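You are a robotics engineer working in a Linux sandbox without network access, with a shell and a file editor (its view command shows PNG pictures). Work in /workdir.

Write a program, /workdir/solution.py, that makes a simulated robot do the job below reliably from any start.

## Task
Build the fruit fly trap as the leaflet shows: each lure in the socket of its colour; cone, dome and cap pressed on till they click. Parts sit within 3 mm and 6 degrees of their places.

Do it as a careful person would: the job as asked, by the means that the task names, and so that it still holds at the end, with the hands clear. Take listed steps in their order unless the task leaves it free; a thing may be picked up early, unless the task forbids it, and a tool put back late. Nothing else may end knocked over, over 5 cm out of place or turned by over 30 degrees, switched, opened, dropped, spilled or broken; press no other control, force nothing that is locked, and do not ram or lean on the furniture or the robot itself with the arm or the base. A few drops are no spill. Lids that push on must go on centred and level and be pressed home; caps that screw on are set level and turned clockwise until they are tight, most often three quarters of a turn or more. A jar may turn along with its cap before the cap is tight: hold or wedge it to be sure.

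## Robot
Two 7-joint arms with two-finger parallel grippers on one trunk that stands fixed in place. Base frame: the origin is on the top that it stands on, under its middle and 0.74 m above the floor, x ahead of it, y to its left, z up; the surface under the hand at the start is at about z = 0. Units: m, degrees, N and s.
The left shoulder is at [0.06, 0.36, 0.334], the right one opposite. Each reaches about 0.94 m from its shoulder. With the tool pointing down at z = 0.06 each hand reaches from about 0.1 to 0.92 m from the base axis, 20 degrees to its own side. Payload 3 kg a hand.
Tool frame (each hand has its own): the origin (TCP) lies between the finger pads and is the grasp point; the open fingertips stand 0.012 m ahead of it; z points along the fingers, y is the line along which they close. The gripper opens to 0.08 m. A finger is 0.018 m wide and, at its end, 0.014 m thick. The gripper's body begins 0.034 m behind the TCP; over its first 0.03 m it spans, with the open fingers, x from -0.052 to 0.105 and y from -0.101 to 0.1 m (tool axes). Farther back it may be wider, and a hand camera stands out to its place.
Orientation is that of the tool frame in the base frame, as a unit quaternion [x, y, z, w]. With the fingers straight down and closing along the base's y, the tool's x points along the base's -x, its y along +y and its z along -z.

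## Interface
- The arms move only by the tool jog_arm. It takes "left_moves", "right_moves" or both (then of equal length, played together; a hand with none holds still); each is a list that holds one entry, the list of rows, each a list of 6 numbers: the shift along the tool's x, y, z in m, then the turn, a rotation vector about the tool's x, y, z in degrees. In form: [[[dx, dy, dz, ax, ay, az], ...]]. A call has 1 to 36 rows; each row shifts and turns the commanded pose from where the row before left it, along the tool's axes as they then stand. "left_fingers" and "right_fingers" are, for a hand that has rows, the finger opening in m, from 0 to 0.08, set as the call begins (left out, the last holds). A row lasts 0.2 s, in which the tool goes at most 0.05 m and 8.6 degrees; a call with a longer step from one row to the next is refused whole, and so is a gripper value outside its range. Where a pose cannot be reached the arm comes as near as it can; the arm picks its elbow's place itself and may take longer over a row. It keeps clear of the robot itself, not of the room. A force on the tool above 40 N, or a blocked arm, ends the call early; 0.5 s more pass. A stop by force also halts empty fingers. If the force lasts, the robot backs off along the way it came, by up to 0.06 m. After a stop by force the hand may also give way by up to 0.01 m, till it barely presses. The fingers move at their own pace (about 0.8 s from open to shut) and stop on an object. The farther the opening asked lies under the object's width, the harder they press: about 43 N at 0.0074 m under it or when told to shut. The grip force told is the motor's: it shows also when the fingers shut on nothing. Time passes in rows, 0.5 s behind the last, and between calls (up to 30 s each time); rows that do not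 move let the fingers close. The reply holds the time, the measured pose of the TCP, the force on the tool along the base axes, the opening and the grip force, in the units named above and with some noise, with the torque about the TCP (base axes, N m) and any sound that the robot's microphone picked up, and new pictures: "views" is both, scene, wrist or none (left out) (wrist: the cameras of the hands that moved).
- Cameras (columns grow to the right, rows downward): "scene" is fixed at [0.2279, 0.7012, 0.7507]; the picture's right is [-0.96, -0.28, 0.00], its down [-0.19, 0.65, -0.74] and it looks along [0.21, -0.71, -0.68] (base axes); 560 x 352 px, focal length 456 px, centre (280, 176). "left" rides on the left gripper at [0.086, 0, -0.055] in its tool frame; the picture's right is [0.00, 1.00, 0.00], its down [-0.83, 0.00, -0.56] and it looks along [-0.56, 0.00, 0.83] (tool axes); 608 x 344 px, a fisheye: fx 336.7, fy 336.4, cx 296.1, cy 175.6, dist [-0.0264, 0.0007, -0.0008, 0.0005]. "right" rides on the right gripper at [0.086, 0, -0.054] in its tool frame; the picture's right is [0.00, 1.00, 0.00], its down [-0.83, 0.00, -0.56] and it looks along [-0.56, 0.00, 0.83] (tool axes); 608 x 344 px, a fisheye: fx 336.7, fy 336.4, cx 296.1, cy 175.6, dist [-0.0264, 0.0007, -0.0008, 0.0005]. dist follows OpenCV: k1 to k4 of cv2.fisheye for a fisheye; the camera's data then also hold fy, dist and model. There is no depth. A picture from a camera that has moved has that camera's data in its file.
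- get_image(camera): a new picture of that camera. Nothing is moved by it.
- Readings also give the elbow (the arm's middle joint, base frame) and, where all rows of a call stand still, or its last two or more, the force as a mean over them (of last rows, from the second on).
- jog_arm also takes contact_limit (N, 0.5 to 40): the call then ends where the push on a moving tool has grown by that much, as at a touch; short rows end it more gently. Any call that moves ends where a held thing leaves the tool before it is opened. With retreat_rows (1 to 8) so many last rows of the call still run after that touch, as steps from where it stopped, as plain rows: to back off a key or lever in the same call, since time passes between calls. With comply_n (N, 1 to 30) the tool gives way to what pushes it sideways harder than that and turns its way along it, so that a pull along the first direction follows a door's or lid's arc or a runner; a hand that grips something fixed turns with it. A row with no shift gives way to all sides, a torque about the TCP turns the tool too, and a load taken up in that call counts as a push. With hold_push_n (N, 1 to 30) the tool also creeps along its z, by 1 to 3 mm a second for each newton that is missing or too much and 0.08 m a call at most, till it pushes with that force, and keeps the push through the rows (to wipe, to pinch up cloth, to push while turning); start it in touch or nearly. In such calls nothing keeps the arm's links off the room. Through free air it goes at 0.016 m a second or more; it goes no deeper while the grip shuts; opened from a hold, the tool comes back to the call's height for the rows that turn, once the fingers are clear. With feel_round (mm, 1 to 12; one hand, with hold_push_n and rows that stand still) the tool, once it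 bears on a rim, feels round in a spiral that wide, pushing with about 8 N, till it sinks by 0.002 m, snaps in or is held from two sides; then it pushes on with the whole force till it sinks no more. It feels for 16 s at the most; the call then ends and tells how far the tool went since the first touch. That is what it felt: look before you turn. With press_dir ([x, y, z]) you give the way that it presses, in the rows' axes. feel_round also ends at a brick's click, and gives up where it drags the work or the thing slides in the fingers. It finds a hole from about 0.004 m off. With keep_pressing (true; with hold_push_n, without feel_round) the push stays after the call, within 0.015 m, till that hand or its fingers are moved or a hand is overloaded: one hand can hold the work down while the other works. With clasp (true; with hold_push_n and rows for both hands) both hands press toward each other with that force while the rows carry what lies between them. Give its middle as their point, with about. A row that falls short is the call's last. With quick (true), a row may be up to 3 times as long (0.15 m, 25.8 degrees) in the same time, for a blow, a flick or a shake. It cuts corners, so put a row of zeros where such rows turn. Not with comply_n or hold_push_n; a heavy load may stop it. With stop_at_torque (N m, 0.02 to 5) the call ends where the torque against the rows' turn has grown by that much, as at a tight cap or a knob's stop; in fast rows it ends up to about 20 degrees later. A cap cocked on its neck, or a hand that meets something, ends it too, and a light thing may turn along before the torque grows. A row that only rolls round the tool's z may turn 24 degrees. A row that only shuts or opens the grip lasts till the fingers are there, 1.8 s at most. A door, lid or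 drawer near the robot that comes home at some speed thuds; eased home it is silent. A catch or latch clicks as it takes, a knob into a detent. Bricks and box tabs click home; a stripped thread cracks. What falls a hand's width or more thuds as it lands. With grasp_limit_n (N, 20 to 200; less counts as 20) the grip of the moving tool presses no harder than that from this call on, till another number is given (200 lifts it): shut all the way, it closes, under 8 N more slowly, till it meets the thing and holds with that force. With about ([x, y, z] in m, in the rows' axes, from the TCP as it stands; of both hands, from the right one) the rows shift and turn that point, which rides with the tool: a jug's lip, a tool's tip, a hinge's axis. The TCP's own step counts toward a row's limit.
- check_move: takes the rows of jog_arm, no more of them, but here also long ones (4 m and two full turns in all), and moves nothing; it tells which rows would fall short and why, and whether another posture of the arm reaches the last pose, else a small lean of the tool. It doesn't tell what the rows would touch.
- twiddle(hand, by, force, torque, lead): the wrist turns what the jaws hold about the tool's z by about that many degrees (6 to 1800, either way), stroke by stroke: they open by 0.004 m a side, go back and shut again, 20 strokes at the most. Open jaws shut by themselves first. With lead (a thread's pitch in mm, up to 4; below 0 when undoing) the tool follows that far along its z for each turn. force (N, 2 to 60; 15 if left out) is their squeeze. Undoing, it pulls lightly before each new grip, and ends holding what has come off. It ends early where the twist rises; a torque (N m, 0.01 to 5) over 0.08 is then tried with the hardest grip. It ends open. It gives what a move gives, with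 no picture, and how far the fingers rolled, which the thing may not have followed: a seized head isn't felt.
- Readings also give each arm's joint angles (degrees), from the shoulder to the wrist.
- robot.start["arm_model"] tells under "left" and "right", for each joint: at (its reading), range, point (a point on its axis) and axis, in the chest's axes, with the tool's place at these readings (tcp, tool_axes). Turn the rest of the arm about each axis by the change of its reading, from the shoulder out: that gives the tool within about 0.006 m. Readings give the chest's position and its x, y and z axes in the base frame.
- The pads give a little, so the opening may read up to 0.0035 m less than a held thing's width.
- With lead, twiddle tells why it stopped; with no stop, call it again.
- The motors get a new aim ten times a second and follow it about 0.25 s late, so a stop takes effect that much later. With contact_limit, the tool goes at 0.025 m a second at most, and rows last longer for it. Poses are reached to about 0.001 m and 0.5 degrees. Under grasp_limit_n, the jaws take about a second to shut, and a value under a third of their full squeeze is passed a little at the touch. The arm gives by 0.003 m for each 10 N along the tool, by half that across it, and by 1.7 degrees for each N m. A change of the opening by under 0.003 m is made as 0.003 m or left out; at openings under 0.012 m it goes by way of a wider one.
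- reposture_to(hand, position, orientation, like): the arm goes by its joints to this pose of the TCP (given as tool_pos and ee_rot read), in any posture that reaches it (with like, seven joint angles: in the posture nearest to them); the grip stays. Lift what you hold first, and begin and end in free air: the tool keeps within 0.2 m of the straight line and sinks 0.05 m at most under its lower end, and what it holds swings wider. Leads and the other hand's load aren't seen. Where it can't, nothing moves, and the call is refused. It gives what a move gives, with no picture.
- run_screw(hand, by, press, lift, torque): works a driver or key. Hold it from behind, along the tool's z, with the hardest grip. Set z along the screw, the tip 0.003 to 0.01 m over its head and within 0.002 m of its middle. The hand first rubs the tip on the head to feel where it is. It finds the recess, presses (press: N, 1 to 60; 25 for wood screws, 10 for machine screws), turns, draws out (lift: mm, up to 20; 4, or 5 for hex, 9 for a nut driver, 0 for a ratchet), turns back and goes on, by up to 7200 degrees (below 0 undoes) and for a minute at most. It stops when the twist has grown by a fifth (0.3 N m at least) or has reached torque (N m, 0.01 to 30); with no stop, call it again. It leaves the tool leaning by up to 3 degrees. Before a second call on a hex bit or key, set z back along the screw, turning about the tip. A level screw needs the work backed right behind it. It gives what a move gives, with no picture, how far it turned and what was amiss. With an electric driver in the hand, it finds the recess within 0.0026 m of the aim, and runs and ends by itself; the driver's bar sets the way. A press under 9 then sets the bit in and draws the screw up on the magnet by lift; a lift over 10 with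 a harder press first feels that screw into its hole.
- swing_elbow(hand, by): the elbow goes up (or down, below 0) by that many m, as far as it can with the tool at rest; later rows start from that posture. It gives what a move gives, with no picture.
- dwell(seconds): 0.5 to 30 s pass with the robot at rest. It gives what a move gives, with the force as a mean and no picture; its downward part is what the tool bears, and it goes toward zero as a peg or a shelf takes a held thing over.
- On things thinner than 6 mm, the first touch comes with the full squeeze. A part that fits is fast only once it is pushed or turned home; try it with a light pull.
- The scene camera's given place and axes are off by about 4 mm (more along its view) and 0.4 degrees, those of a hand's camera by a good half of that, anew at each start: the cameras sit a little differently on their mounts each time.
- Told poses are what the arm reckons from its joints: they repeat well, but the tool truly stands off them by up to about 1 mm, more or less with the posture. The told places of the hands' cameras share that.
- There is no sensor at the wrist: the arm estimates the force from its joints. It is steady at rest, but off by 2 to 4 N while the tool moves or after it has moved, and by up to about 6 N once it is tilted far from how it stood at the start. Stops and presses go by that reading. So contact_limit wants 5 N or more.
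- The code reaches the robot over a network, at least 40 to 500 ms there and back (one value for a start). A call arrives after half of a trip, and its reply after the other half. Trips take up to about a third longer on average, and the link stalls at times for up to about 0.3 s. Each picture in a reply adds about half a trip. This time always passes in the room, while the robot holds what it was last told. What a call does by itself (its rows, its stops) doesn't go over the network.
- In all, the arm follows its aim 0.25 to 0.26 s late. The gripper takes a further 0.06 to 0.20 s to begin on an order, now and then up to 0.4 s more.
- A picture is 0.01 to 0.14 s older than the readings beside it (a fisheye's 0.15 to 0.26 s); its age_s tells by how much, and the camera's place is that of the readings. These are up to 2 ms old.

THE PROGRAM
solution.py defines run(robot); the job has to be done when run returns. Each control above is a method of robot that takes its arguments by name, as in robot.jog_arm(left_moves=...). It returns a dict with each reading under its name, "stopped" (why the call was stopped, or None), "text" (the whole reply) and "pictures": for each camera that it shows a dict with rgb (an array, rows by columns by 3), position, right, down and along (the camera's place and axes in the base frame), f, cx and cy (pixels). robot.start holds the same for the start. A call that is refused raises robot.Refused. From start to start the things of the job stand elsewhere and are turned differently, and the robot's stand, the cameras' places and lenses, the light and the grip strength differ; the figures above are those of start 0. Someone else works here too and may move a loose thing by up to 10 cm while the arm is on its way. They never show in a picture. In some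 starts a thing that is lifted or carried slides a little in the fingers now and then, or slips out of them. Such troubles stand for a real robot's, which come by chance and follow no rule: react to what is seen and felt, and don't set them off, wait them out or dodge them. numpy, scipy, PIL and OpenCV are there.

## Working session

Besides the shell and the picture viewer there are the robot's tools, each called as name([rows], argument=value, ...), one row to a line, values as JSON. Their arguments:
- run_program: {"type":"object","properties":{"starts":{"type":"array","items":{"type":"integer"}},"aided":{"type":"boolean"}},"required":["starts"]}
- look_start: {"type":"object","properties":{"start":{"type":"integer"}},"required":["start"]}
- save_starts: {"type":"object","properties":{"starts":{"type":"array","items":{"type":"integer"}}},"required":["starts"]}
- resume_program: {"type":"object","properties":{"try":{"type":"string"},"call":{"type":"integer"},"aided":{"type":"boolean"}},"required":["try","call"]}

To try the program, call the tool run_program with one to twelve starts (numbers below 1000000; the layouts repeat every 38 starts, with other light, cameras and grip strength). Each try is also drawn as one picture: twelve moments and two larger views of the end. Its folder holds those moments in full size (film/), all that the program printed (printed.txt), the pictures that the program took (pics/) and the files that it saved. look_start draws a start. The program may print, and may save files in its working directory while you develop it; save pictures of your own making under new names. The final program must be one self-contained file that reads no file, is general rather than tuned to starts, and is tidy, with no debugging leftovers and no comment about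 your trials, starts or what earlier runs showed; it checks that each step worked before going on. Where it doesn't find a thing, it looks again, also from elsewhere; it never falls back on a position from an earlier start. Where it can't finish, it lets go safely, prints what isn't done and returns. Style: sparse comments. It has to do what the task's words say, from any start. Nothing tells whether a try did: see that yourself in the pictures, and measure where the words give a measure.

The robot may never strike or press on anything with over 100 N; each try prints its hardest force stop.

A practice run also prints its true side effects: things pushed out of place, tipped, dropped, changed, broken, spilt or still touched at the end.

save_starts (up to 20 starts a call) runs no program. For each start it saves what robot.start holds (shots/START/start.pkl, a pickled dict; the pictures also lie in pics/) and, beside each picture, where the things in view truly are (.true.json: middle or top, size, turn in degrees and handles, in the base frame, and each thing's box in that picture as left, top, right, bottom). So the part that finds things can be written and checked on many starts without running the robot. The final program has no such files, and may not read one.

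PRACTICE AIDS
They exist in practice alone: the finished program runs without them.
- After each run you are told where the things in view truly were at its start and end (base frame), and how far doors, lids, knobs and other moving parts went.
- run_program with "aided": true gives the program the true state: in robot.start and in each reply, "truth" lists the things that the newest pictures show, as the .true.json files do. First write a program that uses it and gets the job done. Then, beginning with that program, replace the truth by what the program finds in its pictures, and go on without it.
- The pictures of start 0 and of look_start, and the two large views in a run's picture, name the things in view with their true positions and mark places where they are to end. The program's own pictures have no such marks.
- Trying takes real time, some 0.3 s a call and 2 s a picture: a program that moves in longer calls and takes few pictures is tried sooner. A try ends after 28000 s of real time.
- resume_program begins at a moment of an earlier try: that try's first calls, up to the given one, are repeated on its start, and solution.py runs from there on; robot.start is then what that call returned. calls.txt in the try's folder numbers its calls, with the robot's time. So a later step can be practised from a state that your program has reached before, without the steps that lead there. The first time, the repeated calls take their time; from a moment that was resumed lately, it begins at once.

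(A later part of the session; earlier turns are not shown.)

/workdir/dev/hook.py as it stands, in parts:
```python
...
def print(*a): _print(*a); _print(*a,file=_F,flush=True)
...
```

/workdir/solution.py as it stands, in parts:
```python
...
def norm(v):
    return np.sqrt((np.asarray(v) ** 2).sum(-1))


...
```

```bash
cd /workdir && cmp solution.py dev/bak/final_032.py && cmp solution.py runs/033_start94/solution.py && echo same && cat runs/03[23]_*/printed.txt | sort | uniq -c && python - <<'E'
import numpy as np,glob,cv2
D={94:[(.16,.06,39),(.135,.091),(.146,.023),(.199,.066),(.16,.061),None,(.16,.06),(.16,.06),(.16,.06)],
95:[(.312,-.016,-21),(.325,.022),(.272,-.023),(.337,-.047),(.312,-.016),(.312,-.016),(.312,-.016),(.312,-.016),(.312,-.016)],
96:[(.218,-.02,-159),(.233,-.057),(.243,.012),(.179,-.014),(.218,-.019),None,(.218,-.02),(.218,-.02),(.218,-.02)],
97:[(.182,.174,-166),(.191,.135),(.211,.201),(.143,.186),(.182,.175),(.181,.175),(.182,.174),(.182,.174),(.182,.174)],
98:[(.225,.093,138),(.198,.063),(.264,.085),(.212,.132),(.225,.094),None,(.225,.093),(.225,.093),(.225,.093)],
99:[(.43,.455,-131),(.46,.428),(.437,.494),(.392,.441),(.429,.455),None,(.43,.455),(.43,.455),(.43,.455)],
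100:[(.194,.058,-69),(.231,.072),(.163,.083),(.188,.018),(.194,.058),(.195,.058),(.194,.058),(.194,.058),(.194,.058)],
101:[(.474,.133,79),(.434,.14),(.487,.095),(.5,.163),(.474,.133),(.475,.133),(.474,.133),(.474,.133),(.474,.133)],
102:[(.405,.319,146),(.383,.286),(.445,.317),(.388,.355),(.405,.32),None,(.405,.319),(.405,.319),(.405,.319)],
103:[(.412,.514,1),(.412,.554),(.378,.494),(.447,.495),None,None,(.412,.514),(.412,.514),(.412,.514)]}
print('mm off: red white blue cage wick cone dome cap')
for s,(b,*P) in D.items():
    c=np.array(b[:2]); T=[c+.04*np.array([np.cos(np.radians(b[2]+a)),np.sin(np.radians(b[2]+a))]) for a in (90,210,330)]+[c]*5
    print(s,['%.1f'%(1e3*np.linalg.norm(p-t)) if p else '-' for p,t in zip(P,T)])
ims=[]
for s in range(94,104):
    F=sorted(glob.glob(f'runs/033_start{s}/pics/*.png'))
    for f in F[-2:]:
        im=cv2.resize(cv2.imread(f),(380,215),interpolation=cv2.INTER_AREA)
        cv2.putText(im,f'{s} '+f.split('/')[-1],(4,16),0,.5,(0,255,0),1); ims.append(im)
cv2.imwrite('/tmp/m1.png',np.vstack([np.hstack(ims[i:i+4]) for i in range(0,20,4)]))
ims=[]
for s in range(94,104):
    F=sorted(glob.glob(f'runs/033_start{s}/film/*.png')); a,b=cv2.imread(F[0]),cv2.imread(F[-1])
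    im=cv2.resize(cv2.addWeighted(a,.3,b,.7,0),None,fx=.6,fy=.6,interpolation=cv2.INTER_AREA); cv2.putText(im,str(s),(4,18),0,.6,(0,255,0),2); ims.append(im)
ims+=[ims[0]*0]*2
cv2.imwrite('/tmp/m2.png',np.vstack([np.hstack(ims[i:i+4]) for i in range(0,12,4)]))
ims=[]
for f in sorted(glob.glob('runs/033_start101/pics/*.png'))[14:38]:
    im=cv2.resize(cv2.imread(f),(253,143),interpolation=cv2.INTER_AREA); cv2.putText(im,f.split('/')[-1],(4,12),0,.4,(0,255,0),1); ims.append(im)
cv2.imwrite('/tmp/m3.png',np.vstack([np.hstack(ims[i:i+6]) for i in range(0,24,6)]))
E
```

```text
same
      2 Trying again: the blue lure left the fingers.
      2 Trying again: the cage left the fingers.
      3 Trying again: the cap left the fingers.
      2 Trying again: the cone left the fingers.
      1 Trying again: the dome left the fingers.
      1 Trying again: the hand did not get down to the cone.
      1 Trying again: the red lure left the fingers.
      1 Trying again: the trap was not to be seen.
      1 Trying again: the white lure left the fingers.
mm off: red white blue cage wick cone dome cap
94 ['0.2', '0.5', '0.6', '1.0', '-', '0.0', '0.0', '0.0']
95 ['1.5', '0.9', '0.2', '0.0', '0.0', '0.0', '0.0', '0.0']
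96 ['0.7', '0.9', '0.6', '1.0', '-', '0.0', '0.0', '0.0']
97 ['0.7', '0.8', '1.1', '1.0', '1.4', '0.0', '0.0', '0.0']
98 ['0.4', '0.3', '1.2', '1.0', '-', '0.0', '0.0', '0.0']
99 ['0.8', '0.7', '1.0', '1.0', '-', '0.0', '0.0', '0.0']
100 ['0.5', '0.2', '0.6', '0.0', '1.0', '0.0', '0.0', '0.0']
101 ['1.0', '0.2', '0.3', '0.0', '1.0', '0.0', '0.0', '0.0']
102 ['0.4', '0.8', '0.5', '1.0', '-', '0.0', '0.0', '0.0']
103 ['0.7', '0.7', '0.4', '-', '-', '0.0', '0.0', '0.0']
```

View /tmp/m1.png

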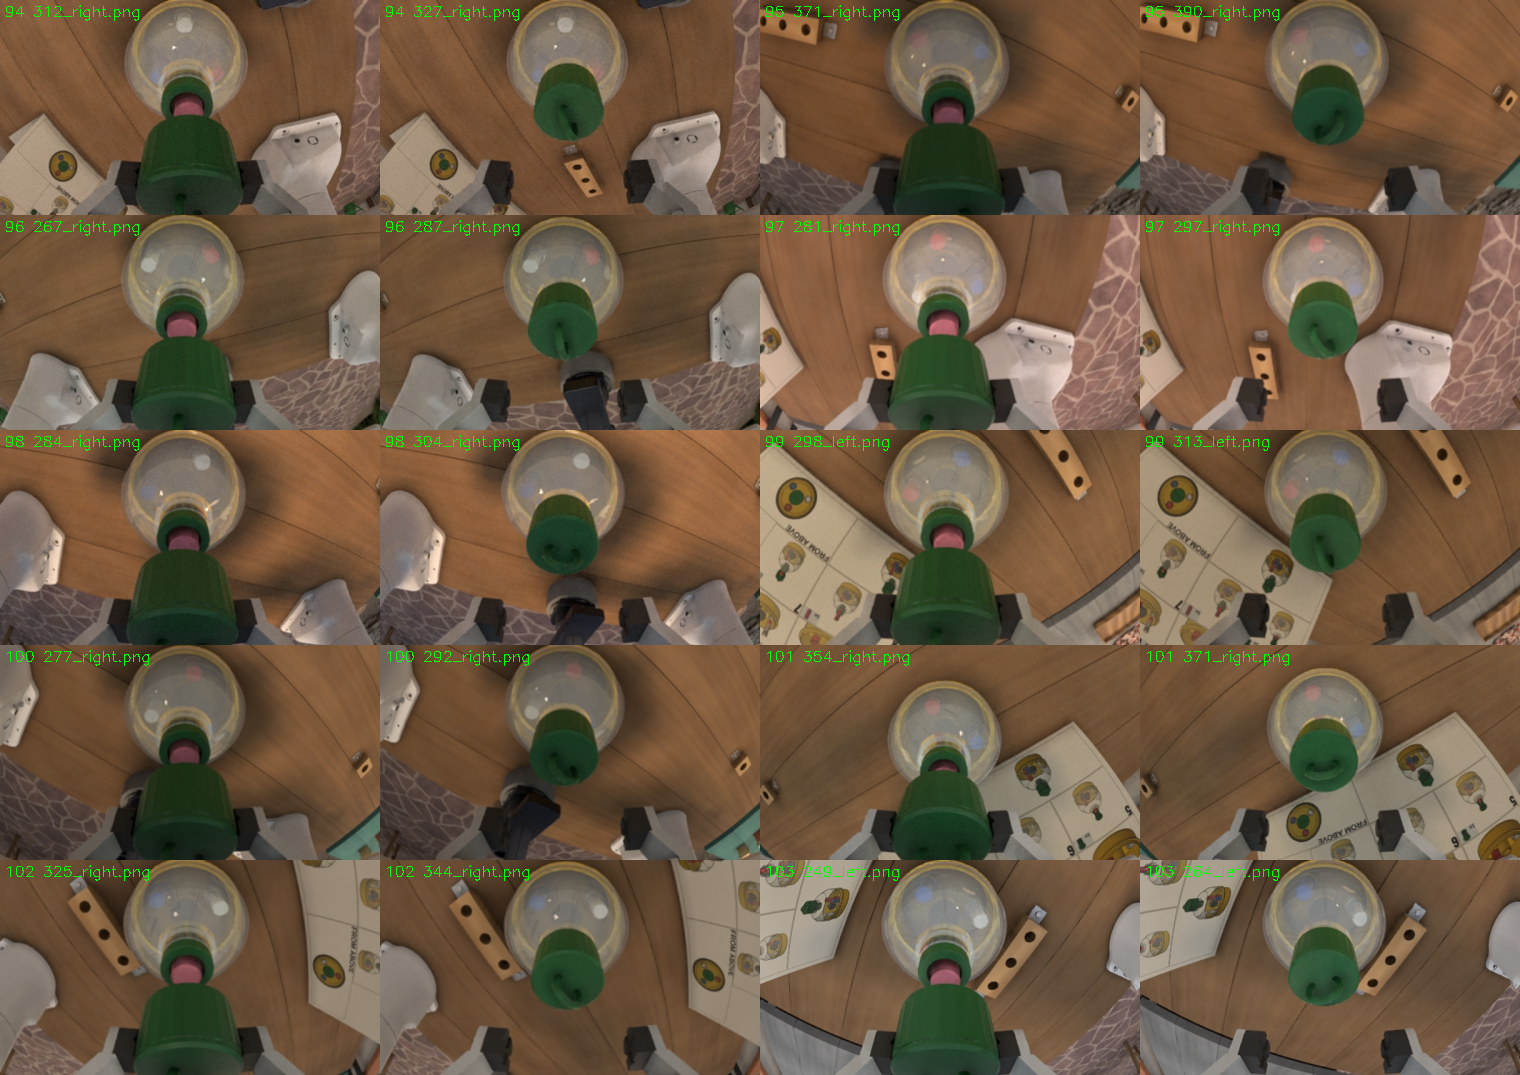

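View /tmp/m2.png

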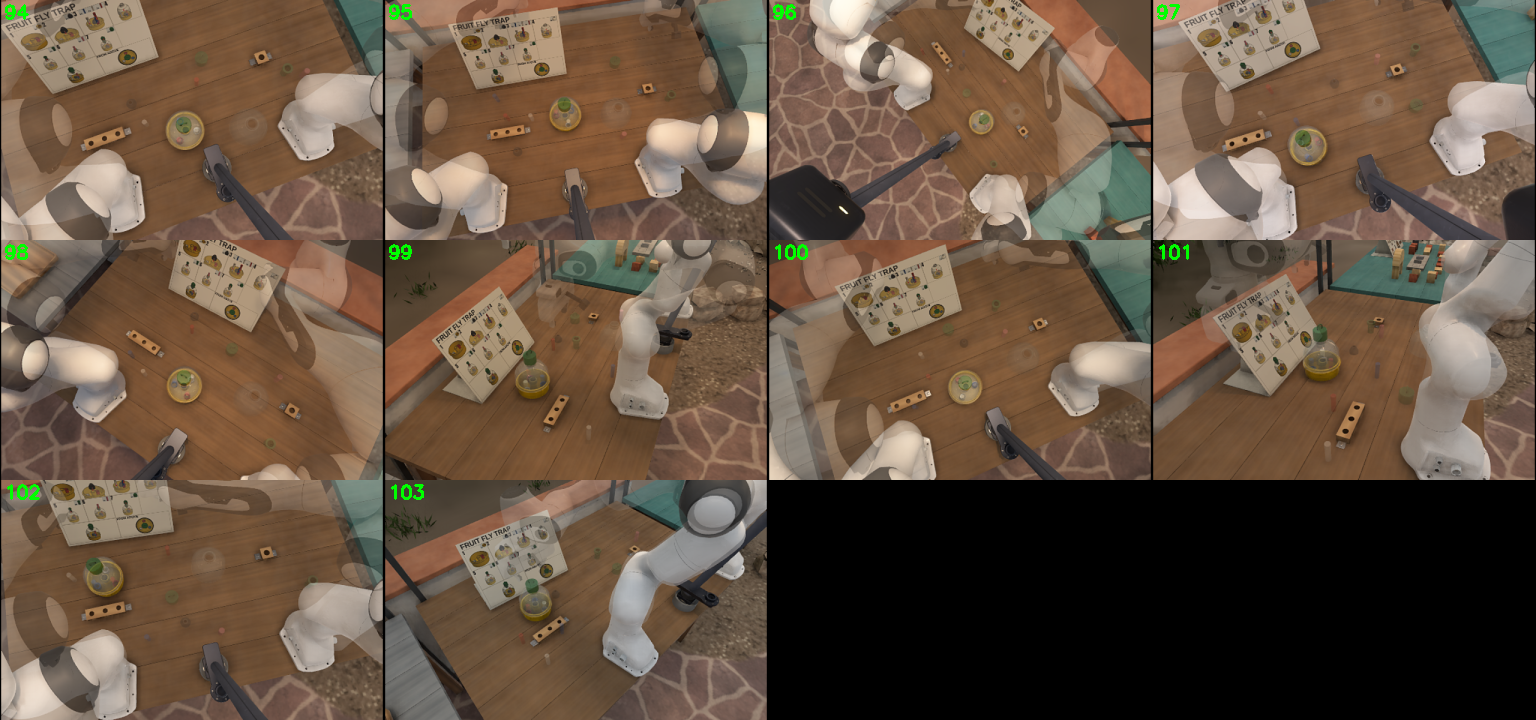

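View /tmp/m3.png

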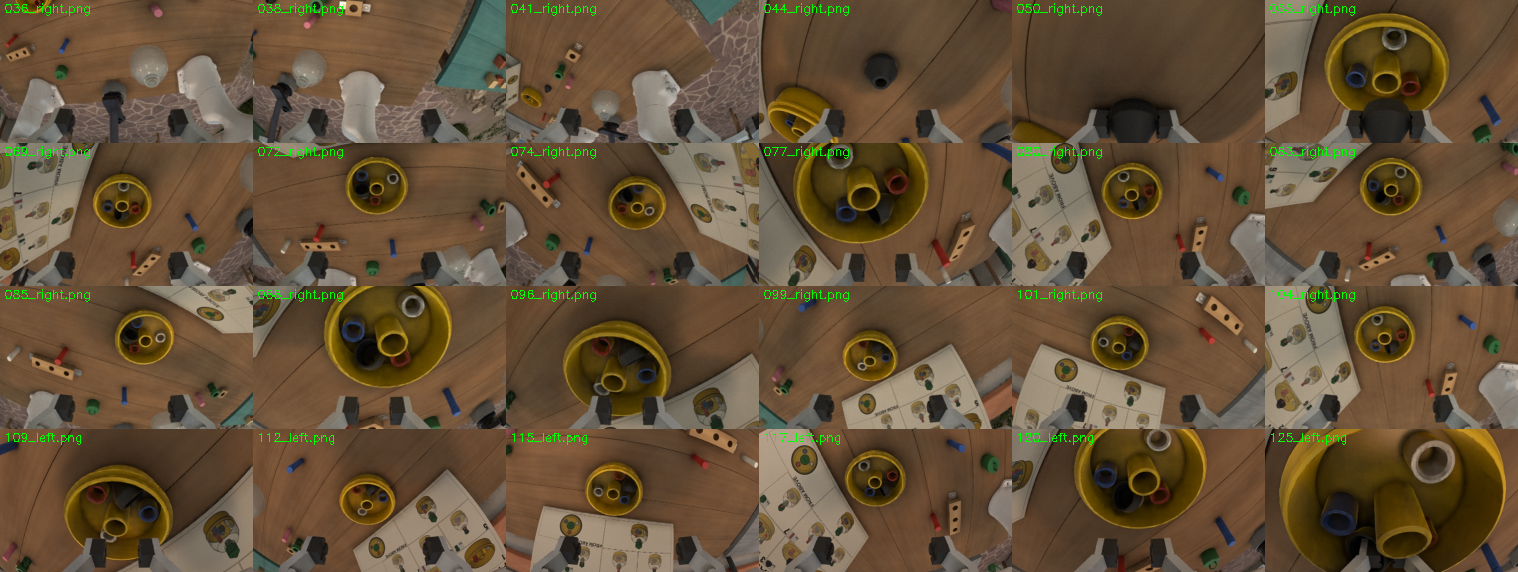

